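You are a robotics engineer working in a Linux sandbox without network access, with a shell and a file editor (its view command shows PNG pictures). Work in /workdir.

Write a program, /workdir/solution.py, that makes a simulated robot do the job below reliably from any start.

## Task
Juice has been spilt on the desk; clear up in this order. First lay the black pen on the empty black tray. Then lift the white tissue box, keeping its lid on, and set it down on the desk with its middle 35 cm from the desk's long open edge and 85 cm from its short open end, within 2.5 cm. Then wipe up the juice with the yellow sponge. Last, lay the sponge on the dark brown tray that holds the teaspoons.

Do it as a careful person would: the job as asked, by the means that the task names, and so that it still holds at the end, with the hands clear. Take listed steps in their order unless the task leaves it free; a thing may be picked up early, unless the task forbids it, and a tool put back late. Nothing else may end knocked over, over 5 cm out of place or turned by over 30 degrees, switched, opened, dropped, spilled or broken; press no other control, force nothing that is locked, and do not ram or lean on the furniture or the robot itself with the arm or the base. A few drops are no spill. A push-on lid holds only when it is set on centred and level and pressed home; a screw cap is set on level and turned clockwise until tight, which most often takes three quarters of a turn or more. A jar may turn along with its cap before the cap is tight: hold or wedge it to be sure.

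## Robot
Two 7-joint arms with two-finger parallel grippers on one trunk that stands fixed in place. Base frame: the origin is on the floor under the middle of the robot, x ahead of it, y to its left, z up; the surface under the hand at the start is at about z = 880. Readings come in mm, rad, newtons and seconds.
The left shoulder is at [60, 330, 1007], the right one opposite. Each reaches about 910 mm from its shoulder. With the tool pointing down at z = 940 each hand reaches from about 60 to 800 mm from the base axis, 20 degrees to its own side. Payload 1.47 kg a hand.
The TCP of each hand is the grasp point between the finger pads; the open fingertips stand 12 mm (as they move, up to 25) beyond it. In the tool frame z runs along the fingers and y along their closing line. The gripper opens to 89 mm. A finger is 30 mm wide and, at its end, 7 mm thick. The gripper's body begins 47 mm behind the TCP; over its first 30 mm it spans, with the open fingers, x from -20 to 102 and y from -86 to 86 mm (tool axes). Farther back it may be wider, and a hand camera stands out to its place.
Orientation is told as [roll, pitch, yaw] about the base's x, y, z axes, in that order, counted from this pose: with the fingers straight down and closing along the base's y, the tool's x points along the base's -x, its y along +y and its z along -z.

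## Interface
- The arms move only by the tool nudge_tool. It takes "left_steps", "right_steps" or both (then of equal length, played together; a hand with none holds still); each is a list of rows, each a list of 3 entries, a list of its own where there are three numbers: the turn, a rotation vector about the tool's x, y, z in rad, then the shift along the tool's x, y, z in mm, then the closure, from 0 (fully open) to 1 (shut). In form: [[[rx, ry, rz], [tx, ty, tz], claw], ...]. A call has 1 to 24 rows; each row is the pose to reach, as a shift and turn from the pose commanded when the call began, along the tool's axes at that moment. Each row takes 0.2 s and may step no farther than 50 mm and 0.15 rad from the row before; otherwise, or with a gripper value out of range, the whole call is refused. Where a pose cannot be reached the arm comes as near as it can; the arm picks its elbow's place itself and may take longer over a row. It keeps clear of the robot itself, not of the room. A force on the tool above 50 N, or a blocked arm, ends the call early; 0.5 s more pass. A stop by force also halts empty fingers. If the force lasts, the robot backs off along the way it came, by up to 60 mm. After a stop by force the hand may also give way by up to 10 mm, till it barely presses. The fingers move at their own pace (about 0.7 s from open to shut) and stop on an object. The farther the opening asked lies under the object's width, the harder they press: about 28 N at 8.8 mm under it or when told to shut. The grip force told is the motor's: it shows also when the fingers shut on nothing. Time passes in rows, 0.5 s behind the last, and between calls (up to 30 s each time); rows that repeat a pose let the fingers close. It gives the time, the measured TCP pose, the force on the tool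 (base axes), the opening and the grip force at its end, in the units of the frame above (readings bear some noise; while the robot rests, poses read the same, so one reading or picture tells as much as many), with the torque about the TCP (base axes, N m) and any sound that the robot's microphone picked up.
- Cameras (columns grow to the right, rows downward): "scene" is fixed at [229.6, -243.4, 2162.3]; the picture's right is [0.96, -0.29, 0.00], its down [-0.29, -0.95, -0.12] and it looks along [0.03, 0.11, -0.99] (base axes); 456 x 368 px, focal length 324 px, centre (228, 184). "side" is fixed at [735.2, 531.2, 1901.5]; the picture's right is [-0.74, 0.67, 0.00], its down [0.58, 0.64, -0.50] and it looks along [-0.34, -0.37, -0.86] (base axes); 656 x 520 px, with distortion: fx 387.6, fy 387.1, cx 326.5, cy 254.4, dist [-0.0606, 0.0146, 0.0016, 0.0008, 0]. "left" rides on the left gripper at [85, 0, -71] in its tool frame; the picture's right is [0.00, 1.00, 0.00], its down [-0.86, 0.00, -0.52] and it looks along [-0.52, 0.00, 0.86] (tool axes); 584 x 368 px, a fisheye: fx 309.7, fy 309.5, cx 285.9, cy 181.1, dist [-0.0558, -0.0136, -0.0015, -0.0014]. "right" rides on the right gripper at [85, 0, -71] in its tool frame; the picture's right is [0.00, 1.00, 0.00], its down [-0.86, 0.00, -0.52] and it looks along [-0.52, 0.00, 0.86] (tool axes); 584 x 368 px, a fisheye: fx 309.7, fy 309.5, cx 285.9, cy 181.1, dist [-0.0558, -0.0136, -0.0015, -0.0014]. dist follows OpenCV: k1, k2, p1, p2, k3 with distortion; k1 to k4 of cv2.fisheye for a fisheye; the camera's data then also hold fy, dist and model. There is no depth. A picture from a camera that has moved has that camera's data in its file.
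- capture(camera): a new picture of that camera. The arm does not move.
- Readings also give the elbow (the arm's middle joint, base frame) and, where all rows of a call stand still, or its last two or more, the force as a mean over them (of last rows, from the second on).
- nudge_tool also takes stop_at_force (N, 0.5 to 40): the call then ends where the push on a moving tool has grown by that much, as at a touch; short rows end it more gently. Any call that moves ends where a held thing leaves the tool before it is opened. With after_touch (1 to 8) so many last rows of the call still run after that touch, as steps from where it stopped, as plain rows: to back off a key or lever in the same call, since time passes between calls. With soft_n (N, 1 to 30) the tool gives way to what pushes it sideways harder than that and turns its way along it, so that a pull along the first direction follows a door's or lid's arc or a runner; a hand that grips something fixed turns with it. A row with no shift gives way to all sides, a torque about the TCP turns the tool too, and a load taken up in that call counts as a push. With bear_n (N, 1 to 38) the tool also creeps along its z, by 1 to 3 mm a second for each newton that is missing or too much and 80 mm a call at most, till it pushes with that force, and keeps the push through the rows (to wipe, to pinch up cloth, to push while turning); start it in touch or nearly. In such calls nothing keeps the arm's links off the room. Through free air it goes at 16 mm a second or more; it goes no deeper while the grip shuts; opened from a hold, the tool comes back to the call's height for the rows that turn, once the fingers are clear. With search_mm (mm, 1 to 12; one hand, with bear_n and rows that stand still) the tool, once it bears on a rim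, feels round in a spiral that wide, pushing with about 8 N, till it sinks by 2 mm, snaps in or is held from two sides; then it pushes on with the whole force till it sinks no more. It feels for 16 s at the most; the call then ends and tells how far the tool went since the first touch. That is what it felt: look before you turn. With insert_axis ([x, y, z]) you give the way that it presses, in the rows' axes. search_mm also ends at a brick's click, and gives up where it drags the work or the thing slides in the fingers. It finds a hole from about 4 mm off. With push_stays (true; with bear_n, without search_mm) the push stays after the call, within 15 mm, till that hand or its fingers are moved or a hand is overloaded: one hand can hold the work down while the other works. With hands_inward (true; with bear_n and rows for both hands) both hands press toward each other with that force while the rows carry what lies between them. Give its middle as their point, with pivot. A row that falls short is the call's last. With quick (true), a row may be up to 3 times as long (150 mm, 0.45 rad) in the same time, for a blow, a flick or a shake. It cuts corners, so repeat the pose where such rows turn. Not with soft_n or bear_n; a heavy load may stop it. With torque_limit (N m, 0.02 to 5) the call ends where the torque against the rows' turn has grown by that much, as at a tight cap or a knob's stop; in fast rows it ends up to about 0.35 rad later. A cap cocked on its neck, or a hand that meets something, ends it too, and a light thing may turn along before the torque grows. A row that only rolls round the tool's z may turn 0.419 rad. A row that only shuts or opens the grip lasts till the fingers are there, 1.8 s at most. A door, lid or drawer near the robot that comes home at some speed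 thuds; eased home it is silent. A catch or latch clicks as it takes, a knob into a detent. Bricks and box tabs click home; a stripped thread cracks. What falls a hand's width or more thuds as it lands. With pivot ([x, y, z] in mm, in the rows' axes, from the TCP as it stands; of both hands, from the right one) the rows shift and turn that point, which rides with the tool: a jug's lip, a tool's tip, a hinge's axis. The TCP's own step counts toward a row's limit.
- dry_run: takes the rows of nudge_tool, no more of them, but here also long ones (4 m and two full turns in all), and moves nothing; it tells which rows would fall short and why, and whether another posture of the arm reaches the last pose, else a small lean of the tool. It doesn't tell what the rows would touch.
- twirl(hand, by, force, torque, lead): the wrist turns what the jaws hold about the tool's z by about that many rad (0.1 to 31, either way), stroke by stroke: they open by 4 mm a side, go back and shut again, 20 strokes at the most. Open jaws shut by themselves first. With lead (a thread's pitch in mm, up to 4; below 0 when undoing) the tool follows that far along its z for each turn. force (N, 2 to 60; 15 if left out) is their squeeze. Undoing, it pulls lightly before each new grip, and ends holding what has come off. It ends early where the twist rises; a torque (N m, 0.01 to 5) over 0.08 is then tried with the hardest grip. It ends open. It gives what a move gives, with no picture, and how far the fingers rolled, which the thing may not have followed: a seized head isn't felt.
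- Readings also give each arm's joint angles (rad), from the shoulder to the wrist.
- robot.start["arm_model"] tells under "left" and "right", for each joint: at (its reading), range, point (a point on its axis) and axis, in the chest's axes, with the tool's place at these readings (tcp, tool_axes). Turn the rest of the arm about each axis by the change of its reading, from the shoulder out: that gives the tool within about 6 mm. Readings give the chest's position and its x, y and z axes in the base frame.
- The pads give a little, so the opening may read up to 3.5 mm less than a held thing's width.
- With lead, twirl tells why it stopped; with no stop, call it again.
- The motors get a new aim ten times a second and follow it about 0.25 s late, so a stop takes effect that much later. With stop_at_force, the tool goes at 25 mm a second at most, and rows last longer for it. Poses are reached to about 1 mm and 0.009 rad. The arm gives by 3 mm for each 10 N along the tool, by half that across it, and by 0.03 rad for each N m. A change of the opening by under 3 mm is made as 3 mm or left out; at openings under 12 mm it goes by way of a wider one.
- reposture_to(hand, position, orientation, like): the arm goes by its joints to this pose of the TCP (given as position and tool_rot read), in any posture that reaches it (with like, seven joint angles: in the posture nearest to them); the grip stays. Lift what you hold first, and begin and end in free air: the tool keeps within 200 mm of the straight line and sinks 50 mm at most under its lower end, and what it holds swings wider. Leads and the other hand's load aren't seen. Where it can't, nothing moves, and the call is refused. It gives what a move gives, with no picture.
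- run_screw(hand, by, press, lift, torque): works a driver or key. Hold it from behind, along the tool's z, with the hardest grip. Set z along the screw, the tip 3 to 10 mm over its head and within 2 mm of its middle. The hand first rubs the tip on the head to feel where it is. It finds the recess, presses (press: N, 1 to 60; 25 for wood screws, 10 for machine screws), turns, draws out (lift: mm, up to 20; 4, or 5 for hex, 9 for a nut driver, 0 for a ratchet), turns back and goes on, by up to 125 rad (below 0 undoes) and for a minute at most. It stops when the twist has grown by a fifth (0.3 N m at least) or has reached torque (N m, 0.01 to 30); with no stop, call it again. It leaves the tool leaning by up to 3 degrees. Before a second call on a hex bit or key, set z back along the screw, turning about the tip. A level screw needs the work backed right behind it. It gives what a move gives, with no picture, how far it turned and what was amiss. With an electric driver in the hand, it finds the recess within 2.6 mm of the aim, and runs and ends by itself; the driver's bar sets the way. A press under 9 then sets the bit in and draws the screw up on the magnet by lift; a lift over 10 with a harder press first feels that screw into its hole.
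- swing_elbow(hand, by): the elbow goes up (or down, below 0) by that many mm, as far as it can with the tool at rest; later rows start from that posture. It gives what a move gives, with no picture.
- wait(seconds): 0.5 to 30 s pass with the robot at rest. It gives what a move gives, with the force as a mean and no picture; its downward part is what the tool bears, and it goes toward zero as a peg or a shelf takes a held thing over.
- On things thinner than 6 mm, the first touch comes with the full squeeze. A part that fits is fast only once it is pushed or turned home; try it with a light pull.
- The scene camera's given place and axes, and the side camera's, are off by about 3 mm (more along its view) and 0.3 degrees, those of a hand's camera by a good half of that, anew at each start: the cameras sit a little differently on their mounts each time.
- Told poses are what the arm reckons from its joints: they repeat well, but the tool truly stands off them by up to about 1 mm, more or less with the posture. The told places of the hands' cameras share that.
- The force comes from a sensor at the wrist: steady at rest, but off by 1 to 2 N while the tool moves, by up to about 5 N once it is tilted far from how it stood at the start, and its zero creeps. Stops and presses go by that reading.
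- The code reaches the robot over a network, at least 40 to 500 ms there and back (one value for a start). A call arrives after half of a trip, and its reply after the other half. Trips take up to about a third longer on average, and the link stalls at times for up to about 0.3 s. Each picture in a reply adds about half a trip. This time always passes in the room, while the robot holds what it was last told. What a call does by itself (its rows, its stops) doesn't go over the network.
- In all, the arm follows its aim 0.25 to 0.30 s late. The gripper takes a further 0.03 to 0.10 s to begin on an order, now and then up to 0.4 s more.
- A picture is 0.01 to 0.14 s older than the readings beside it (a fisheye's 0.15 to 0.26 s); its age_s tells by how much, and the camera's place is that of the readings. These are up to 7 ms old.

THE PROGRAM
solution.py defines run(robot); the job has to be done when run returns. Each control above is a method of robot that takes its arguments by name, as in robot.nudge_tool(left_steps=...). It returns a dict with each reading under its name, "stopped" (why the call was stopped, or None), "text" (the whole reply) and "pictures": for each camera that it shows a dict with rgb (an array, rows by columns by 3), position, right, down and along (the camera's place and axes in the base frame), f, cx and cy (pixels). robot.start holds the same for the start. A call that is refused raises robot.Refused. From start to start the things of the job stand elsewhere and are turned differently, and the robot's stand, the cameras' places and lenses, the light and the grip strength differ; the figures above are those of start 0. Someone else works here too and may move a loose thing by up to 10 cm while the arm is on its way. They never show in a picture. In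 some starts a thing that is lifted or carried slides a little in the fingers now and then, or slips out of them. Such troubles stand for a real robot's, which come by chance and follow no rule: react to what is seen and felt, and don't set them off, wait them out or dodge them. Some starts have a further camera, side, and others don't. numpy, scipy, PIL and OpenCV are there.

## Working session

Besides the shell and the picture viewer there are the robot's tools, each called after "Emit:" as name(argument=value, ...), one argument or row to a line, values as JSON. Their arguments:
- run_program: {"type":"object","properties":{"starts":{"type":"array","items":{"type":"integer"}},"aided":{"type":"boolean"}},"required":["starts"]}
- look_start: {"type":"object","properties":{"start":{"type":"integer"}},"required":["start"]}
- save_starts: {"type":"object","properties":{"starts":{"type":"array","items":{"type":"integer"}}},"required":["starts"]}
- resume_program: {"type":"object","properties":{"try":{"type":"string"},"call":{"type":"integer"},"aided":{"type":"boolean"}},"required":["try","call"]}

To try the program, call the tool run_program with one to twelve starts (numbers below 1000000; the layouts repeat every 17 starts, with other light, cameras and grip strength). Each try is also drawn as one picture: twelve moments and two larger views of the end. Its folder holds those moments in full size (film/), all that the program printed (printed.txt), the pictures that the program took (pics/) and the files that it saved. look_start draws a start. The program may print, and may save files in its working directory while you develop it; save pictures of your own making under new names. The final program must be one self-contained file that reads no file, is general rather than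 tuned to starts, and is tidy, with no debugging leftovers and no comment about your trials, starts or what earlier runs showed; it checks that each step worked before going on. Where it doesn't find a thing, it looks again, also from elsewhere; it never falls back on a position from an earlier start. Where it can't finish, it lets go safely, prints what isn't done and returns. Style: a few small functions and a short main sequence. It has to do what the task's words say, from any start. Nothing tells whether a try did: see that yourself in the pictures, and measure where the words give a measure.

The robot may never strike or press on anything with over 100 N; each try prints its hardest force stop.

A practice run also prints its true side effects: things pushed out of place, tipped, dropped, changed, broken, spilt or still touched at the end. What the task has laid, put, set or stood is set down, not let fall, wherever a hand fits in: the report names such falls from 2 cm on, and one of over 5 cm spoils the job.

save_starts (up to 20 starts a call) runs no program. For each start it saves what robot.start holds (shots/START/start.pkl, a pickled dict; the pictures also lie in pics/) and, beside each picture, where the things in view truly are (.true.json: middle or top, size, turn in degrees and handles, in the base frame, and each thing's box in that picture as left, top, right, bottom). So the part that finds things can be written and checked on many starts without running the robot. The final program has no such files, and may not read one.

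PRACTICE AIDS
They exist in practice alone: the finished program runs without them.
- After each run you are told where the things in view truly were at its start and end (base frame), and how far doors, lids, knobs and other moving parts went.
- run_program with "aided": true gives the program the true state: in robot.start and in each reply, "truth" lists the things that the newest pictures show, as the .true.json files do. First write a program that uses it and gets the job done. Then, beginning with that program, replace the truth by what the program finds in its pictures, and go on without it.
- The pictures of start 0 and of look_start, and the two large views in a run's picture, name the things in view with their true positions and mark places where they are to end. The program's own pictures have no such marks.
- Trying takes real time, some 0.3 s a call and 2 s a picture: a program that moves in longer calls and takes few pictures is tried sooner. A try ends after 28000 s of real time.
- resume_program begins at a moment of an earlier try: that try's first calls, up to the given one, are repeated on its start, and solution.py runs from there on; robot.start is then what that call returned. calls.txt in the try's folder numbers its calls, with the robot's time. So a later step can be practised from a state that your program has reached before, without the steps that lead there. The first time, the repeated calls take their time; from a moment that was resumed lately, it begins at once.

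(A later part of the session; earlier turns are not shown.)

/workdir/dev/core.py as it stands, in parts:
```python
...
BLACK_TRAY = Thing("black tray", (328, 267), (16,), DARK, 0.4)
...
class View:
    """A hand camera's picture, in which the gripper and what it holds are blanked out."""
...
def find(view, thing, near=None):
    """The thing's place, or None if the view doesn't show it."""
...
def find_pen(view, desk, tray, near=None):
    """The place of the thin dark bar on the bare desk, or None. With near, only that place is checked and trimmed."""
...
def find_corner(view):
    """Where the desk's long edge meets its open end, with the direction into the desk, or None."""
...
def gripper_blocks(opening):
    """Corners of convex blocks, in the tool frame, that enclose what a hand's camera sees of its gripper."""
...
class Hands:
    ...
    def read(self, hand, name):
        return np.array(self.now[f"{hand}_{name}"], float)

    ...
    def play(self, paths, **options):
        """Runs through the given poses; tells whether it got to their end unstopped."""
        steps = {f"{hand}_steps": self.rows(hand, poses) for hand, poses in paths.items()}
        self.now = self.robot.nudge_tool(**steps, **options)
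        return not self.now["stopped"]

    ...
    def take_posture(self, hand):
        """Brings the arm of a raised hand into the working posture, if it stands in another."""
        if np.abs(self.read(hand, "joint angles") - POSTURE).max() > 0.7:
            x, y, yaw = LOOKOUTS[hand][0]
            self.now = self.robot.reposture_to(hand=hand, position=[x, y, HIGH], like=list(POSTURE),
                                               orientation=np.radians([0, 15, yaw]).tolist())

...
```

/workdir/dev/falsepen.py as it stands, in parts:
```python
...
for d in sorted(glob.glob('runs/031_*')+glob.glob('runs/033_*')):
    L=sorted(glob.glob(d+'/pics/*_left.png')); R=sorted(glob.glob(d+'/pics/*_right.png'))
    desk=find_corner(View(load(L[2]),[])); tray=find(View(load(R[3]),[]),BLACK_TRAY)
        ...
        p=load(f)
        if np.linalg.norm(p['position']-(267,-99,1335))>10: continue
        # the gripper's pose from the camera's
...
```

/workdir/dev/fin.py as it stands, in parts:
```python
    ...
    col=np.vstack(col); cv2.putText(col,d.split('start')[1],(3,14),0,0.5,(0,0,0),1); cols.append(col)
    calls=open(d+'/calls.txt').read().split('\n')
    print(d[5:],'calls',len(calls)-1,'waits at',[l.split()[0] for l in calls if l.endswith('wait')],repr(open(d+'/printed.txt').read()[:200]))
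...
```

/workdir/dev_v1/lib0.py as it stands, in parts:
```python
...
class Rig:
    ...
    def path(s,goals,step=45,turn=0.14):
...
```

Emit:
run_program(
  starts=[669205,777581,529706,679205,860800,368601,894430,532791,269615,496464,709730,566387],
)

```text
start 669205: the program ran to its end; ended at 169 s after 88 calls; force stops 0; side effects: none; picture: runs/034_start669205/film.png
truly, at the start (base frame, mm): pen middle [199.0, -202.0, 885.0], turned 94.0 degrees; black tray top [368.0, -488.0, 884.0], turned 171.0 degrees; tissue box middle [360.0, 0.0, 907.0], turned 180.0 degrees; desk top top [541.0, -78.0, 880.0], turned 180.0 degrees; sponge middle [350.0, 300.0, 895.0]; brown tray top [665.0, 240.0, 884.0], turned 180.0 degrees; tissue box lid middle [360.0, 0.0, 935.0], turned 180.0 degrees; tissue middle [360.0, 0.0, 930.0], its own corners [[455.0, 46.0, 930.0], [265.0, 46.0, 930.0], [265.0, -46.0, 930.0], [455.0, -46.0, 930.0]], 100% lying open; teaspoon middle [653.0, 240.0, 891.0], turned -90.0 degrees; tea tray middle [665.0, 240.0, 889.0], turned 180.0 degrees; teaspoon middle [685.0, 240.0, 891.0], turned -90.0 degrees; serving tray middle [368.0, -488.0, 889.0], turned 171.0 degrees; coaster middle [710.0, 15.0, 883.0], turned -165.0 degrees
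truly, at the end (base frame, mm): pen middle [367.0, -480.0, 889.0], turned 90.0 degrees; black tray top [368.0, -488.0, 884.0], turned 171.0 degrees; tissue box middle [537.0, -133.0, 907.0], turned 179.0 degrees; desk top top [541.0, -78.0, 880.0], turned 180.0 degrees; sponge middle [571.0, 187.0, 899.0]; brown tray top [665.0, 240.0, 884.0], turned 180.0 degrees; kettle lid middle [631.0, 564.0, 1095.0], turned to -0.0 degrees (shut 0.0, open 82.0); tissue box lid middle [537.0, -133.0, 935.0], turned 179.0 degrees; tissue middle [537.0, -134.0, 930.0], its own corners [[632.0, -88.0, 930.0], [442.0, -87.0, 930.0], [441.0, -179.0, 930.0], [631.0, -180.0, 930.0]], 100% lying open; kettle switch middle [534.0, 512.0, 918.0], turned to 0.0 degrees (shut 0.0, open 14.0); serving tray middle [368.0, -488.0, 889.0], turned 171.0 degrees; lid middle [750.0, -420.0, 1090.0], turned 180.0 degrees; kettle middle [630.0, 536.0, 994.0], turned -90.0 degrees
truly, parts that move: kettle lid turns from 0 (shut) to 82 (open) degrees: -0 at the start, -0 to -0 on the way, -0 at the end; kettle switch turns from 0 (shut) to 14 (open) degrees: 0 at the start, 0 to 0 on the way, 0 at the end; socket switch turns from -7 (shut) to 7 (open) degrees: -7 at the start, -7 to -7 on the way, -7 at the end; spray bottle trigger turns from 0 (shut) to 20 (open) degrees: -0 at the start, -0 to -0 on the way, -0 at the end

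start 777581: the program ran to its end; ended at 164 s after 86 calls; force stops 0; side effects: none; picture: runs/034_start777581/film.png
truly, at the start (base frame, mm): pen middle [351.0, -161.0, 885.0], turned 83.0 degrees; black tray top [466.0, -502.0, 884.0], turned 27.0 degrees; tissue box middle [410.0, 0.0, 907.0], turned 180.0 degrees; desk top top [591.0, -78.0, 880.0], turned 180.0 degrees; sponge middle [400.0, 300.0, 895.0]; brown tray top [715.0, 240.0, 884.0], turned 180.0 degrees; tissue box lid middle [410.0, 0.0, 935.0], turned 180.0 degrees; tissue middle [410.0, 0.0, 930.0], its own corners [[505.0, 46.0, 930.0], [315.0, 46.0, 930.0], [315.0, -46.0, 930.0], [505.0, -46.0, 930.0]], 100% lying open
truly, at the end (base frame, mm): pen middle [462.0, -494.0, 889.0], turned 82.0 degrees; black tray top [466.0, -502.0, 884.0], turned 27.0 degrees; tissue box middle [585.0, -136.0, 907.0], turned 178.0 degrees; desk top top [591.0, -78.0, 880.0], turned 180.0 degrees; sponge middle [619.0, 189.0, 899.0]; brown tray top [715.0, 240.0, 884.0], turned 180.0 degrees; tissue box lid middle [585.0, -136.0, 935.0], turned 178.0 degrees; kettle lid middle [681.0, 564.0, 1095.0], turned to -0.0 degrees (shut 0.0, open 82.0); tissue middle [584.0, -136.0, 930.0], its own corners [[681.0, -93.0, 930.0], [491.0, -88.0, 930.0], [488.0, -180.0, 930.0], [678.0, -185.0, 930.0]], 100% lying open; serving tray middle [466.0, -502.0, 889.0], turned 27.0 degrees; kettle switch middle [584.0, 512.0, 918.0], turned to 0.0 degrees (shut 0.0, open 14.0)
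truly, parts that move: kettle lid turns from 0 (shut) to 82 (open) degrees: -0 at the start, -0 to -0 on the way, -0 at the end; kettle switch turns from 0 (shut) to 14 (open) degrees: 0 at the start, 0 to 0 on the way, 0 at the end; socket switch turns from -7 (shut) to 7 (open) degrees: -7 at the start, -7 to -7 on the way, -7 at the end; spray bottle trigger turns from 0 (shut) to 20 (open) degrees: -0 at the start, -0 to -0 on the way, -0 at the end

start 529706: the program ran to its end; ended at 197 s after 103 calls; force stops 0; side effects: none; picture: runs/034_start529706/film.png
truly, at the start (base frame, mm): pen middle [249.0, -174.0, 885.0], turned 74.0 degrees; black tray top [421.0, -539.0, 884.0], turned 7.0 degrees; tissue box middle [360.0, 0.0, 907.0], turned 180.0 degrees; desk top top [541.0, -78.0, 880.0], turned 180.0 degrees; sponge middle [350.0, 300.0, 895.0]; brown tray top [665.0, 240.0, 884.0], turned 180.0 degrees; tissue box lid middle [360.0, 0.0, 935.0], turned 180.0 degrees; tissue middle [360.0, 0.0, 930.0], its own corners [[455.0, 46.0, 930.0], [265.0, 46.0, 930.0], [265.0, -46.0, 930.0], [455.0, -46.0, 930.0]], 100% lying open; teaspoon middle [653.0, 240.0, 891.0], turned -90.0 degrees; tea tray middle [665.0, 240.0, 889.0], turned 180.0 degrees; teaspoon middle [685.0, 240.0, 891.0], turned -90.0 degrees; serving tray middle [421.0, -539.0, 889.0], turned 7.0 degrees
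truly, at the end (base frame, mm): pen middle [414.0, -526.0, 889.0], turned 73.0 degrees; black tray top [421.0, -539.0, 884.0], turned 7.0 degrees; tissue box middle [539.0, -132.0, 907.0], turned 179.0 degrees; desk top top [541.0, -78.0, 880.0], turned 180.0 degrees; sponge middle [570.0, 187.0, 899.0]; brown tray top [665.0, 240.0, 884.0], turned 180.0 degrees; kettle lid middle [631.0, 564.0, 1095.0], turned to -0.0 degrees (shut 0.0, open 82.0); tissue box lid middle [539.0, -132.0, 935.0], turned 179.0 degrees; tissue middle [538.0, -133.0, 930.0], its own corners [[634.0, -87.0, 930.0], [444.0, -86.0, 930.0], [443.0, -178.0, 930.0], [633.0, -179.0, 930.0]], 100% lying open; kettle switch middle [534.0, 512.0, 918.0], turned to 0.0 degrees (shut 0.0, open 14.0); lid middle [750.0, -420.0, 1090.0], turned 180.0 degrees; kettle middle [630.0, 536.0, 994.0], turned -90.0 degrees; serving tray middle [421.0, -539.0, 889.0], turned 7.0 degrees
truly, parts that move: kettle lid turns from 0 (shut) to 82 (open) degrees: -0 at the start, -0 to -0 on the way, -0 at the end; kettle switch turns from 0 (shut) to 14 (open) degrees: 0 at the start, 0 to 0 on the way, 0 at the end; dryer mains switch turns from -7 (shut) to 7 (open) degrees: -7 at the start, -7 to -7 on the way, -7 at the end; socket switch turns from -7 (shut) to 7 (open) degrees: -7 at the start, -7 to -7 on the way, -7 at the end; spray bottle trigger turns from 0 (shut) to 20 (open) degrees: -0 at the start, -0 to -0 on the way, -0 at the end

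start 679205: the program ran to its end; ended at 216 s after 102 calls; force stops 0; side effects: none; picture: runs/034_start679205/film.png
truly, at the start (base frame, mm): pen middle [295.0, -227.0, 885.0], turned 165.0 degrees; black tray top [313.0, -567.0, 884.0], turned -174.0 degrees; tissue box middle [360.0, 0.0, 907.0], turned 180.0 degrees; desk top top [541.0, -78.0, 880.0], turned 180.0 degrees; sponge middle [350.0, 300.0, 895.0]; brown tray top [665.0, 240.0, 884.0], turned 180.0 degrees; tissue box lid middle [360.0, 0.0, 935.0], turned 180.0 degrees; tissue middle [360.0, 0.0, 930.0], its own corners [[455.0, 46.0, 930.0], [265.0, 46.0, 930.0], [265.0, -46.0, 930.0], [455.0, -46.0, 930.0]], 100% lying open; teaspoon middle [653.0, 240.0, 891.0], turned -90.0 degrees; tea tray middle [665.0, 240.0, 889.0], turned 180.0 degrees; teaspoon middle [685.0, 240.0, 891.0], turned -90.0 degrees
truly, at the end (base frame, mm): pen middle [306.0, -564.0, 890.0], turned 163.0 degrees; black tray top [313.0, -567.0, 884.0], turned -174.0 degrees; tissue box middle [537.0, -136.0, 907.0], turned 179.0 degrees; desk top top [541.0, -78.0, 880.0], turned 180.0 degrees; sponge middle [574.0, 185.0, 899.0]; brown tray top [665.0, 240.0, 884.0], turned 180.0 degrees; kettle lid middle [631.0, 564.0, 1095.0], turned to -0.0 degrees (shut 0.0, open 82.0); tissue box lid middle [537.0, -136.0, 935.0], turned 179.0 degrees; tissue middle [537.0, -136.0, 930.0], its own corners [[632.0, -92.0, 930.0], [443.0, -88.0, 930.0], [441.0, -180.0, 930.0], [631.0, -184.0, 930.0]], 100% lying open; kettle switch middle [534.0, 512.0, 918.0], turned to 0.0 degrees (shut 0.0, open 14.0); lid middle [750.0, -420.0, 1090.0], turned 180.0 degrees; kettle middle [630.0, 536.0,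 994.0], turned -90.0 degrees
truly, parts that move: kettle lid turns from 0 (shut) to 82 (open) degrees: -0 at the start, -0 to -0 on the way, -0 at the end; kettle switch turns from 0 (shut) to 14 (open) degrees: 0 at the start, 0 to 0 on the way, 0 at the end; channel down key slides from 0 (shut) to 1 (open) mm: -0 at the start, -0 to -0 on the way, -0 at the end; channel up key slides from 0 (shut) to 1 (open) mm: -0 at the start, -0 to -0 on the way, -0 at the end; ok key slides from 0 (shut) to 1 (open) mm: -0 at the start, -0 to -0 on the way, -0 at the end; spray bottle trigger turns from 0 (shut) to 20 (open) degrees: -0 at the start, -0 to -0 on the way, -0 at the end

start 860800: the program ran to its end; ended at 160 s after 87 calls; force stops 0; side effects: none; picture: runs/034_start860800/film.png
truly, at the start (base frame, mm): pen middle [269.0, -148.0, 885.0], turned 128.0 degrees; black tray top [443.0, -520.0, 884.0], turned -105.0 degrees; tissue box middle [360.0, 0.0, 907.0], turned 180.0 degrees; desk top top [541.0, -78.0, 880.0], turned 180.0 degrees; sponge middle [350.0, 300.0, 895.0]; brown tray top [665.0, 240.0, 884.0], turned 180.0 degrees; tissue box lid middle [360.0, 0.0, 935.0], turned 180.0 degrees; tissue middle [360.0, 0.0, 930.0], its own corners [[455.0, 46.0, 930.0], [265.0, 46.0, 930.0], [265.0, -46.0, 930.0], [455.0, -46.0, 930.0]], 100% lying open; teaspoon middle [653.0, 240.0, 891.0], turned -90.0 degrees; tea tray middle [665.0, 240.0, 889.0], turned 180.0 degrees; teaspoon middle [685.0, 240.0, 891.0], turned -90.0 degrees; serving tray middle [443.0, -520.0, 889.0], turned -105.0 degrees
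truly, at the end (base frame, mm): pen middle [442.0, -511.0, 888.0], turned 126.0 degrees; black tray top [443.0, -520.0, 884.0], turned -105.0 degrees; tissue box middle [534.0, -126.0, 907.0], turned -179.0 degrees; desk top top [541.0, -78.0, 880.0], turned 180.0 degrees; sponge middle [576.0, 186.0, 899.0]; brown tray top [665.0, 240.0, 884.0], turned 180.0 degrees; kettle lid middle [631.0, 564.0, 1095.0], turned to -0.0 degrees (shut 0.0, open 82.0); tissue box lid middle [534.0, -126.0, 935.0], turned -179.0 degrees; tissue middle [533.0, -127.0, 930.0], its own corners [[627.0, -79.0, 930.0], [437.0, -83.0, 930.0], [439.0, -175.0, 930.0], [629.0, -171.0, 930.0]], 100% lying open; kettle switch middle [534.0, 512.0, 918.0], turned to 0.0 degrees (shut 0.0, open 14.0); lid middle [750.0, -420.0, 1090.0], turned 180.0 degrees; serving tray middle [443.0, -520.0, 889.0], turned -105.0 degrees; kettle middle [630.0, 536.0, 994.0], turned -90.0 degrees
truly, parts that move: kettle lid turns from 0 (shut) to 82 (open) degrees: -0 at the start, -0 to -0 on the way, -0 at the end; kettle switch turns from 0 (shut) to 14 (open) degrees: 0 at the start, 0 to 0 on the way, 0 at the end; dryer mains switch turns from -7 (shut) to 7 (open) degrees: -7 at the start, -7 to -7 on the way, -7 at the end; socket switch turns from -7 (shut) to 7 (open) degrees: -7 at the start, -7 to -7 on the way, -7 at the end

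start 368601: the program ran to its end; ended at 188 s after 87 calls; force stops 0; side effects: none; picture: runs/034_start368601/film.png
truly, at the start (base frame, mm): pen middle [297.0, -54.0, 885.0], turned -25.0 degrees; black tray top [399.0, -459.0, 884.0], turned 84.0 degrees; tissue box middle [360.0, 100.0, 907.0], turned 180.0 degrees; desk top top [541.0, 22.0, 880.0], turned 180.0 degrees; sponge middle [350.0, 400.0, 895.0]; brown tray top [665.0, 340.0, 884.0], turned 180.0 degrees; tissue box lid middle [360.0, 100.0, 935.0], turned 180.0 degrees; tissue middle [360.0, 100.0, 930.0], its own corners [[455.0, 146.0, 930.0], [265.0, 146.0, 930.0], [265.0, 54.0, 930.0], [455.0, 54.0, 930.0]], 100% lying open; teaspoon middle [653.0, 340.0, 891.0], turned -90.0 degrees
truly, at the end (base frame, mm): pen middle [395.0, -460.0, 888.0], turned -25.0 degrees; black tray top [399.0, -459.0, 884.0], turned 84.0 degrees; tissue box middle [533.0, -33.0, 907.0], turned 180.0 degrees; desk top top [541.0, 22.0, 880.0], turned 180.0 degrees; sponge middle [574.0, 276.0, 899.0]; brown tray top [665.0, 340.0, 884.0], turned 180.0 degrees; serving tray middle [399.0, -459.0, 889.0], turned 84.0 degrees; lid middle [750.0, -320.0, 1090.0], turned 180.0 degrees; tissue box lid middle [533.0, -33.0, 935.0], turned 180.0 degrees; kettle lid middle [631.0, 664.0, 1095.0], turned to -0.0 degrees (shut 0.0, open 82.0); tissue middle [532.0, -33.0, 930.0], its own corners [[627.0, 12.0, 930.0], [437.0, 13.0, 930.0], [437.0, -79.0, 930.0], [627.0, -79.0, 930.0]], 100% lying open
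truly, parts that move: kettle lid turns from 0 (shut) to 82 (open) degrees: -0 at the start, -0 to -0 on the way, -0 at the end; kettle switch turns from 0 (shut) to 14 (open) degrees: 0 at the start, 0 to 0 on the way, 0 at the end; socket switch turns from -7 (shut) to 7 (open) degrees: -7 at the start, -7 to -7 on the way, -7 at the end; spray bottle trigger turns from 0 (shut) to 20 (open) degrees: -0 at the start, -0 to -0 on the way, -0 at the end

start 894430: the program ran to its end; ended at 193 s after 87 calls; force stops 0; side effects: none; picture: runs/034_start894430/film.png
truly, at the start (base frame, mm): pen middle [353.0, -195.0, 885.0], turned 20.0 degrees; black tray top [400.0, -468.0, 884.0], turned 25.0 degrees; tissue box middle [410.0, 0.0, 907.0], turned 180.0 degrees; desk top top [591.0, -78.0, 880.0], turned 180.0 degrees; sponge middle [400.0, 300.0, 895.0]; brown tray top [715.0, 240.0, 884.0], turned 180.0 degrees; tissue box lid middle [410.0, 0.0, 935.0], turned 180.0 degrees; tissue middle [410.0, 0.0, 930.0], its own corners [[505.0, 46.0, 930.0], [315.0, 46.0, 930.0], [315.0, -46.0, 930.0], [505.0, -46.0, 930.0]], 100% lying open; serving tray middle [400.0, -468.0, 889.0], turned 25.0 degrees
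truly, at the end (base frame, mm): pen middle [404.0, -467.0, 889.0], turned 17.0 degrees; black tray top [400.0, -468.0, 884.0], turned 25.0 degrees; tissue box middle [584.0, -132.0, 907.0], turned 177.0 degrees; desk top top [591.0, -78.0, 880.0], turned 180.0 degrees; sponge middle [620.0, 189.0, 899.0]; brown tray top [715.0, 240.0, 884.0], turned 180.0 degrees; serving tray middle [400.0, -468.0, 889.0], turned 25.0 degrees; kettle lid middle [681.0, 564.0, 1095.0], turned to -0.0 degrees (shut 0.0, open 82.0); tissue box lid middle [584.0, -132.0, 935.0], turned 177.0 degrees; tissue middle [584.0, -133.0, 930.0], its own corners [[681.0, -90.0, 930.0], [491.0, -83.0, 930.0], [487.0, -175.0, 930.0], [677.0, -182.0, 930.0]], 100% lying open; kettle switch middle [584.0, 512.0, 918.0], turned to 0.0 degrees (shut 0.0, open 14.0)
truly, parts that move: kettle lid turns from 0 (shut) to 82 (open) degrees: -0 at the start, -0 to -0 on the way, -0 at the end; kettle switch turns from 0 (shut) to 14 (open) degrees: 0 at the start, 0 to 0 on the way, 0 at the end; spray bottle trigger turns from 0 (shut) to 20 (open) degrees: -0 at the start, -0 to -0 on the way, -0 at the end

start 532791: the program ran to its end; ended at 209 s after 93 calls; force stops 0; side effects: none; picture: runs/034_start532791/film.png
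truly, at the start (base frame, mm): pen middle [361.0, -279.0, 885.0], turned 176.0 degrees; black tray top [477.0, -492.0, 884.0], turned 19.0 degrees; tissue box middle [410.0, 50.0, 907.0], turned 180.0 degrees; desk top top [591.0, -28.0, 880.0], turned 180.0 degrees; sponge middle [400.0, 350.0, 895.0]; brown tray top [715.0, 290.0, 884.0], turned 180.0 degrees; tissue box lid middle [410.0, 50.0, 935.0], turned 180.0 degrees; tissue middle [410.0, 50.0, 930.0], its own corners [[505.0, 96.0, 930.0], [315.0, 96.0, 930.0], [315.0, 4.0, 930.0], [505.0, 4.0, 930.0]], 100% lying open; serving tray middle [477.0, -492.0, 889.0], turned 19.0 degrees
truly, at the end (base frame, mm): pen middle [470.0, -490.0, 889.0], turned 176.0 degrees; black tray top [477.0, -492.0, 884.0], turned 19.0 degrees; tissue box middle [587.0, -82.0, 907.0], turned -180.0 degrees; desk top top [591.0, -28.0, 880.0], turned 180.0 degrees; sponge middle [623.0, 223.0, 899.0]; brown tray top [715.0, 290.0, 884.0], turned 180.0 degrees; serving tray middle [477.0, -492.0, 889.0], turned 19.0 degrees; tissue box lid middle [587.0, -82.0, 935.0], turned -180.0 degrees; tissue middle [587.0, -83.0, 930.0], its own corners [[682.0, -37.0, 930.0], [492.0, -37.0, 930.0], [492.0, -129.0, 930.0], [682.0, -129.0, 930.0]], 100% lying open; kettle lid middle [681.0, 614.0, 1095.0], turned to -0.0 degrees (shut 0.0, open 82.0); kettle switch middle [584.0, 562.0, 918.0], turned to 0.0 degrees (shut 0.0, open 14.0)
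truly, parts that move: kettle lid turns from 0 (shut) to 82 (open) degrees: -0 at the start, -0 to -0 on the way, -0 at the end; kettle switch turns from 0 (shut) to 14 (open) degrees: 0 at the start, 0 to 0 on the way, 0 at the end; dryer mains switch turns from -7 (shut) to 7 (open) degrees: -7 at the start, -7 to -7 on the way, -7 at the end; socket switch turns from -7 (shut) to 7 (open) degrees: -7 at the start, -7 to -7 on the way, -7 at the end; volume down key slides from 0 (shut) to 1 (open) mm: -0 at the start, -0 to -0 on the way, -0 at the end; channel down key slides from 0 (shut) to 1 (open) mm: -0 at the start, -0 to -0 on the way, -0 at the end; ok key slides from 0 (shut) to 1 (open) mm: -0 at the start, -0 to -0 on the way, -0 at the end; spray bottle trigger turns from 0 (shut) to 20 (open) degrees: -0 at the start, -0 to -0 on the way, -0 at the end

start 269615: the program ran to its end; ended at 167 s after 86 calls; force stops 0; side effects: none; picture: runs/034_start269615/film.png
truly, at the start (base frame, mm): pen middle [317.0, -234.0, 885.0], turned 68.0 degrees; black tray top [489.0, -466.0, 884.0], turned 175.0 degrees; tissue box middle [410.0, -50.0, 907.0], turned 180.0 degrees; desk top top [591.0, -128.0, 880.0], turned 180.0 degrees; sponge middle [400.0, 250.0, 895.0]; brown tray top [715.0, 190.0, 884.0], turned 180.0 degrees; tissue box lid middle [410.0, -50.0, 935.0], turned 180.0 degrees; tissue middle [410.0, -50.0, 930.0], its own corners [[505.0, -4.0, 930.0], [315.0, -4.0, 930.0], [315.0, -96.0, 930.0], [505.0, -96.0, 930.0]], 100% lying open; serving tray middle [489.0, -466.0, 889.0], turned 175.0 degrees; teaspoon middle [703.0, 190.0, 891.0], turned -90.0 degrees; tea tray middle [715.0, 190.0, 889.0], turned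 180.0 degrees
truly, at the end (base frame, mm): pen middle [491.0, -459.0, 889.0], turned 67.0 degrees; black tray top [489.0, -466.0, 884.0], turned 175.0 degrees; tissue box middle [580.0, -183.0, 907.0], turned 178.0 degrees; desk top top [591.0, -128.0, 880.0], turned 180.0 degrees; sponge middle [623.0, 141.0, 899.0]; brown tray top [715.0, 190.0, 884.0], turned 180.0 degrees; kettle lid middle [681.0, 514.0, 1095.0], turned to -0.0 degrees (shut 0.0, open 82.0); tissue box lid middle [580.0, -183.0, 935.0], turned 178.0 degrees; tissue middle [579.0, -184.0, 930.0], its own corners [[676.0, -140.0, 930.0], [486.0, -135.0, 930.0], [483.0, -227.0, 930.0], [673.0, -232.0, 930.0]], 100% lying open; kettle switch middle [584.0, 462.0, 918.0], turned to 0.0 degrees (shut 0.0, open 14.0); serving tray middle [489.0, -466.0, 889.0], turned 175.0 degrees; kettle middle [680.0, 486.0, 994.0], turned -90.0 degrees
truly, parts that move: kettle lid turns from 0 (shut) to 82 (open) degrees: -0 at the start, -0 to -0 on the way, -0 at the end; kettle switch turns from 0 (shut) to 14 (open) degrees: 0 at the start, 0 to 0 on the way, 0 at the end; spray bottle trigger turns from 0 (shut) to 20 (open) degrees: -0 at the start, -0 to -0 on the way, -0 at the end

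start 496464: the program ran to its end; ended at 172 s after 88 calls; force stops 0; side effects: none; picture: runs/034_start496464/film.png
truly, at the start (base frame, mm): pen middle [256.0, -52.0, 885.0], turned -92.0 degrees; black tray top [366.0, -409.0, 884.0], turned -132.0 degrees; tissue box middle [360.0, 100.0, 907.0], turned 180.0 degrees; desk top top [541.0, 22.0, 880.0], turned 180.0 degrees; sponge middle [350.0, 400.0, 895.0]; brown tray top [665.0, 340.0, 884.0], turned 180.0 degrees; tissue box lid middle [360.0, 100.0, 935.0], turned 180.0 degrees; tissue middle [360.0, 100.0, 930.0], its own corners [[455.0, 146.0, 930.0], [265.0, 146.0, 930.0], [265.0, 54.0, 930.0], [455.0, 54.0, 930.0]], 100% lying open; lid middle [750.0, -320.0, 1090.0], turned 180.0 degrees; spray bottle trigger middle [843.0, 10.0, 1105.0], turned to -0.0 degrees (shut 0.0, open 20.0); coaster middle [710.0, 115.0, 883.0], turned -165.0 degrees; spray bottle middle [834.0, -25.0, 1015.0], turned -105.0 degrees; teaspoon middle [653.0, 340.0, 891.0], turned -90.0 degrees; water bottle middle [750.0, -320.0, 986.0], turned 180.0 degrees; serving tray middle [366.0, -409.0, 889.0], turned -132.0 degrees; tea tray middle [665.0, 340.0, 889.0], turned 180.0 degrees
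truly, at the end (base frame, mm): pen middle [361.0, -409.0, 888.0], turned -93.0 degrees; black tray top [366.0, -409.0, 884.0], turned -132.0 degrees; tissue box middle [532.0, -35.0, 907.0], turned 179.0 degrees; desk top top [541.0, 22.0, 880.0], turned 180.0 degrees; sponge middle [571.0, 272.0, 899.0]; brown tray top [665.0, 340.0, 884.0], turned 180.0 degrees; serving tray middle [366.0, -409.0, 889.0], turned -132.0 degrees; lid middle [750.0, -320.0, 1090.0], turned 180.0 degrees; tissue box lid middle [532.0, -35.0, 935.0], turned 179.0 degrees; kettle lid middle [631.0, 664.0, 1095.0], turned to -0.0 degrees (shut 0.0, open 82.0); tissue middle [532.0, -36.0, 930.0], its own corners [[627.0, 9.0, 930.0], [437.0, 11.0, 930.0], [436.0, -81.0, 930.0], [626.0, -83.0, 930.0]], 100% lying open
truly, parts that move: spray bottle trigger turns from 0 (shut) to 20 (open) degrees: -0 at the start, -0 to -0 on the way, -0 at the end; kettle lid turns from 0 (shut) to 82 (open) degrees: -0 at the start, -0 to -0 on the way, -0 at the end; kettle switch turns from 0 (shut) to 14 (open) degrees: 0 at the start, 0 to 0 on the way, 0 at the end; socket switch turns from -7 (shut) to 7 (open) degrees: -7 at the start, -7 to -7 on the way, -7 at the end

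start 709730: the program ran to its end; ended at 188 s after 86 calls; force stops 0; side effects: none; picture: runs/034_start709730/film.png
truly, at the start (base frame, mm): pen middle [261.0, -136.0, 885.0], turned 127.0 degrees; black tray top [351.0, -514.0, 884.0], turned -127.0 degrees; tissue box middle [360.0, 50.0, 907.0], turned 180.0 degrees; desk top top [541.0, -28.0, 880.0], turned 180.0 degrees; sponge middle [350.0, 350.0, 895.0]; brown tray top [665.0, 290.0, 884.0], turned 180.0 degrees; tissue box lid middle [360.0, 50.0, 935.0], turned 180.0 degrees; tissue middle [360.0, 50.0, 930.0], its own corners [[455.0, 96.0, 930.0], [265.0, 96.0, 930.0], [265.0, 4.0, 930.0], [455.0, 4.0, 930.0]], 100% lying open; teaspoon middle [653.0, 290.0, 891.0], turned -90.0 degrees
truly, at the end (base frame, mm): pen middle [351.0, -507.0, 888.0], turned 125.0 degrees; black tray top [351.0, -514.0, 884.0], turned -127.0 degrees; tissue box middle [532.0, -86.0, 907.0], turned 179.0 degrees; desk top top [541.0, -28.0, 880.0], turned 180.0 degrees; sponge middle [573.0, 229.0, 899.0]; brown tray top [665.0, 290.0, 884.0], turned 180.0 degrees; kettle lid middle [631.0, 614.0, 1095.0], turned to -0.0 degrees (shut 0.0, open 82.0); tissue box lid middle [532.0, -86.0, 935.0], turned 179.0 degrees; tissue middle [532.0, -86.0, 930.0], its own corners [[627.0, -41.0, 930.0], [437.0, -39.0, 930.0], [436.0, -131.0, 930.0], [626.0, -133.0, 930.0]], 100% lying open; lid middle [750.0, -370.0, 1090.0], turned 180.0 degrees; serving tray middle [351.0, -514.0, 889.0], turned -127.0 degrees; kettle switch middle [534.0, 562.0, 918.0], turned to 0.0 degrees (shut 0.0, open 14.0)
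truly, parts that move: kettle lid turns from 0 (shut) to 82 (open) degrees: -0 at the start, -0 to -0 on the way, -0 at the end; kettle switch turns from 0 (shut) to 14 (open) degrees: 0 at the start, 0 to 0 on the way, 0 at the end; channel down key slides from 0 (shut) to 1 (open) mm: -0 at the start, -0 to -0 on the way, -0 at the end; ok key slides from 0 (shut) to 1 (open) mm: -0 at the start, -0 to -0 on the way, -0 at the end; socket switch turns from -7 (shut) to 7 (open) degrees: -7 at the start, -7 to -7 on the way, -7 at the end; spray bottle trigger turns from 0 (shut) to 20 (open) degrees: -0 at the start, -0 to -0 on the way, -0 at the end

start 566387: the program ran to its end; ended at 219 s after 103 calls; force stops 0; side effects: none; picture: runs/034_start566387/film.png
truly, at the start (base frame, mm): pen middle [299.0, -225.0, 885.0], turned -150.0 degrees; black tray top [399.0, -484.0, 884.0], turned -88.0 degrees; tissue box middle [410.0, 0.0, 907.0], turned 180.0 degrees; desk top top [591.0, -78.0, 880.0], turned 180.0 degrees; sponge middle [400.0, 300.0, 895.0]; brown tray top [715.0, 240.0, 884.0], turned 180.0 degrees; tissue box lid middle [410.0, 0.0, 935.0], turned 180.0 degrees; tissue middle [410.0, 0.0, 930.0], its own corners [[505.0, 46.0, 930.0], [315.0, 46.0, 930.0], [315.0, -46.0, 930.0], [505.0, -46.0, 930.0]], 100% lying open; serving tray middle [399.0, -484.0, 889.0], turned -88.0 degrees; teaspoon middle [703.0, 240.0, 891.0], turned -90.0 degrees
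truly, at the end (base frame, mm): pen middle [397.0, -482.0, 888.0], turned -147.0 degrees; black tray top [399.0, -484.0, 884.0], turned -88.0 degrees; tissue box middle [583.0, -130.0, 907.0], turned 179.0 degrees; desk top top [591.0, -78.0, 880.0], turned 180.0 degrees; sponge middle [624.0, 188.0, 899.0]; brown tray top [715.0, 240.0, 884.0], turned 180.0 degrees; serving tray middle [399.0, -484.0, 889.0], turned -88.0 degrees; kettle lid middle [681.0, 564.0, 1095.0], turned to -0.0 degrees (shut 0.0, open 82.0); tissue box lid middle [583.0, -130.0, 935.0], turned 179.0 degrees; tissue middle [583.0, -131.0, 930.0], its own corners [[678.0, -86.0, 930.0], [488.0, -83.0, 930.0], [487.0, -175.0, 930.0], [677.0, -178.0, 930.0]], 100% lying open; kettle switch middle [584.0, 512.0, 918.0], turned to 0.0 degrees (shut 0.0, open 14.0)
truly, parts that move: kettle lid turns from 0 (shut) to 82 (open) degrees: -0 at the start, -0 to -0 on the way, -0 at the end; kettle switch turns from 0 (shut) to 14 (open) degrees: 0 at the start, 0 to 0 on the way, 0 at the end; socket switch turns from -7 (shut) to 7 (open) degrees: -7 at the start, -7 to -7 on the way, -7 at the end; spray bottle trigger turns from 0 (shut) to 20 (open) degrees: -0 at the start, -0 to -0 on the way, -0 at the end
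```

```bash
cd /workdir && python3 dev/fin.py 034; python3 - <<'E'
import cv2
im=cv2.imread('/workdir/pics/fin.png'); h=im.shape[0]//5
import numpy as np
cv2.imwrite('/workdir/pics/fin.png',np.vstack([im[:2*h],im[3*h:4*h]]))
E
md5sum solution.py final_v2.py
```

```text
034_start269615 calls 86 waits at [] ''
034_start368601 calls 87 waits at [] ''
034_start496464 calls 88 waits at [] ''
034_start529706 calls 103 waits at [] ''
034_start532791 calls 93 waits at [] ''
034_start566387 calls 103 waits at [] ''
034_start669205 calls 88 waits at [] ''
034_start679205 calls 102 waits at [] ''
034_start709730 calls 86 waits at [] ''
034_start777581 calls 86 waits at [] ''
034_start860800 calls 87 waits at [] ''
034_start894430 calls 87 waits at [] ''
139cfaabaf7e72e6ab91f5e6db59b933  solution.py
139cfaabaf7e72e6ab91f5e6db59b933  final_v2.py
```

View /workdir/pics/fin.png

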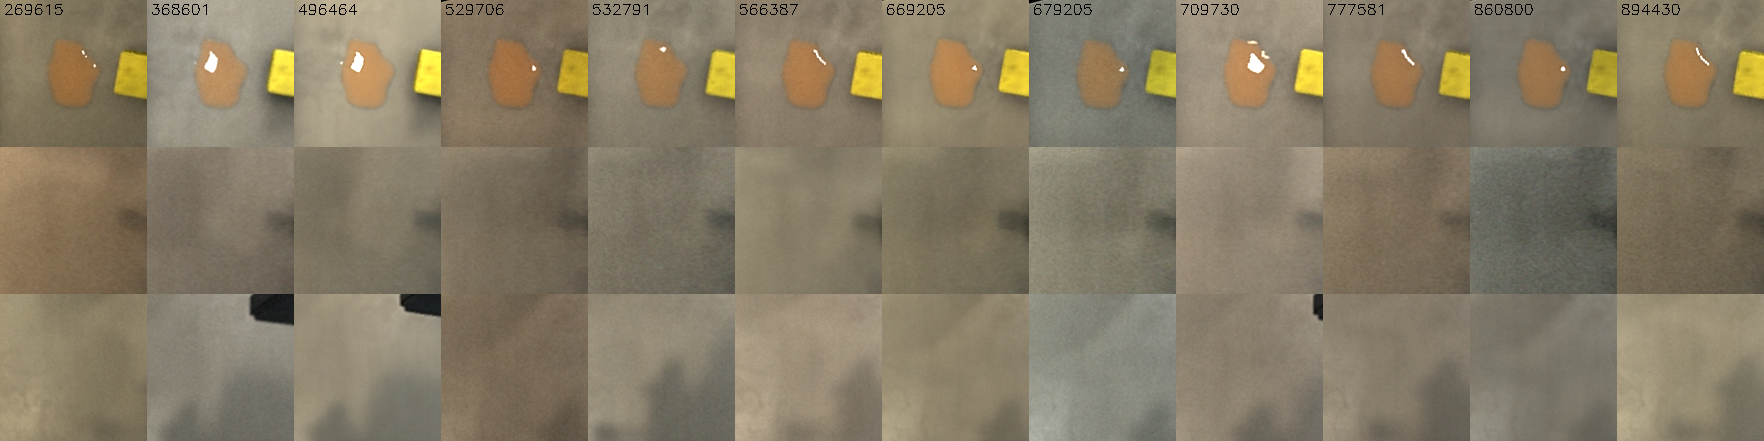

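```bash
cd /workdir && cat > dev/events.py <<'E'
import sys,glob,json,cv2,numpy as np
sys.path.insert(0,'dev'); from core import *
def load(f):
    p={k:(np.array(v) if isinstance(v,list) else v) for k,v in json.load(open(f[:-4]+'.json')).items()}
    p['rgb']=cv2.imread(f)[...,::-1].copy(); return p
def view(p):
    Rc=np.array([p['right'],p['down'],p['along']]).T; T=np.array([[0,1,0],[-.857,0,-.515],[-.515,0,.857]]).T; turn=Rc@T.T; pos=p['position']-turn@np.array([85,0,-71])
    return View(p,[pos+c@turn.T for c in gripper_blocks(89)])
import collections,re
C=collections.defaultdict(list)
for d in sorted(glob.glob('runs/03[134]_*')):
    s=''.join('c' if l.endswith('capture') else 'n' if l.endswith('nudge_tool') else 'R' if 'reposture' in l else '?' for l in open(d+'/calls.txt').read().split('\n') if l)
    k=re.sub('n{4,}',lambda m:'(%d)'%len(m.group()),s); k=re.sub('n+','-',k)
    C[k].append(d[14:])
for k,v in sorted(C.items(),key=lambda x:-len(x[1])): print(k,v)
for s in ('529706','679205','566387','532791'):
    d='runs/034_start'+s; L=sorted(glob.glob(d+'/pics/*_left.png')); R=sorted(glob.glob(d+'/pics/*_right.png'))
    desk=find_corner(view(load(L[2]))); tray=find(view(load(R[3])),BLACK_TRAY); o=[]
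    for f in R[5:]:
        p=load(f)
        if np.linalg.norm(p['position']-(308,-283,1335))<10:
            q=find_pen(view(p),desk,tray); o.append(None if q is None else q.round().tolist())
    print(s,o)
E
python3 dev/events.py
```

```text
-c-cc-c-cc-c-c-c(11)c-c-cc-cc(12)cc-c-c-c-c-c(16)c(5)cc- ['153977', '175533', '186048', '197361', '208774', '381133', '532470', '539583', '773767', '845521', '269615', '709730', '777581', '894430']
-c-cc-c-cc-c-c-c(12)c-c-cc-cc(12)cc-c-c-c-c-c(16)c(5)cc- ['219187', '253316', '429749', '368601', '860800']
-c-cc-c-cc-c-c-c(7)c-c-c-c(11)c-c-cc-cc(12)cc-c-c-c-c-c(17)c(5)cc- ['131002', '566387']
-c-cc-c-cc-c-c-c(12)c-c-cc-cc(12)cc-c-c-c-c-c(17)c(5)cc- ['230590', '981432']
-c-cc-c-cc-c-c-c(8)cc-c-c-c(7)cc-c-c-c(11)c-c-cc-cc(12)cc-c-c-c-c-c(16)c(5)cc- ['142519']
-c-cc-c-cc-c-c-c(9)cc-c-c-c(9)cc-c-c-cc-cc(12)cc-c-c-c-c-c(16)c(5)cc- ['164210']
-c-cc-c-cc-c-c-c-c(11)c-c-cc-cc(12)cc-c-c-c-c-c(16)c(5)cc- ['241903']
-c-cc-c-cc-c-c-c(11)c-c-c-cc-cc(12)cc-c-c-c-c-c(16)c(5)cc- ['287311']
-c-cc-c-cc-c-c-c(12)c-c-cc-cc(12)cc-c-c-c-c-c(17)c(6)cc- ['312768']
-c-cc-c-cc-c-c-c(7)c-c-c-c(9)cc-c-c-cc-cc(12)cc-c-c-c-c-c(16)c(5)cc- ['654436']
-c-cc-c-cc-c-c-c(9)cc-c-c-cc-cc(12)cc-c-c-c-c-c(16)c(5)cc- ['948975']
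-c-cc-c-cc-c-c-c(11)c-c-cc-cc(12)cc-c-c-c-c-c(16)c(6)cc- ['978042']
-Rc-cc-c-cc-c-c-c(11)c-c-cc-cc(12)cc-c-c-c-c-c(17)c(5)cc- ['496464']
-c-cc-c-cc-c-c-c(9)cc-c-c-c(11)c-c-cc-cc(12)cc-c-c-c-c-c(16)c(5)cc- ['529706']
-c-cc-c-cc-c-c-c(12)cc-c-c-c-cc-cc(12)cc-c-c-c-c-c(16)c(5)cc- ['532791']
-c-cc-c-cc-c-c-c(11)c-c-cc-cc(12)cc-c-c-c-c-c(17)c(6)cc- ['669205']
-c-cc-c-cc-c-c-c(7)c-c-c-c(11)c-c-cc-cc(12)cc-c-c-c-c-c(16)c(5)cc- ['679205']
529706 [[250.0, -178.0, 72.0], [258.0, -190.0, 72.0]]
679205 [[297.0, -229.0, 165.0], [302.0, -289.0, 165.0]]
566387 [[306.0, -226.0, 30.0], [390.0, -241.0, 33.0]]
532791 [[363.0, -283.0, 174.0], None, None]
```

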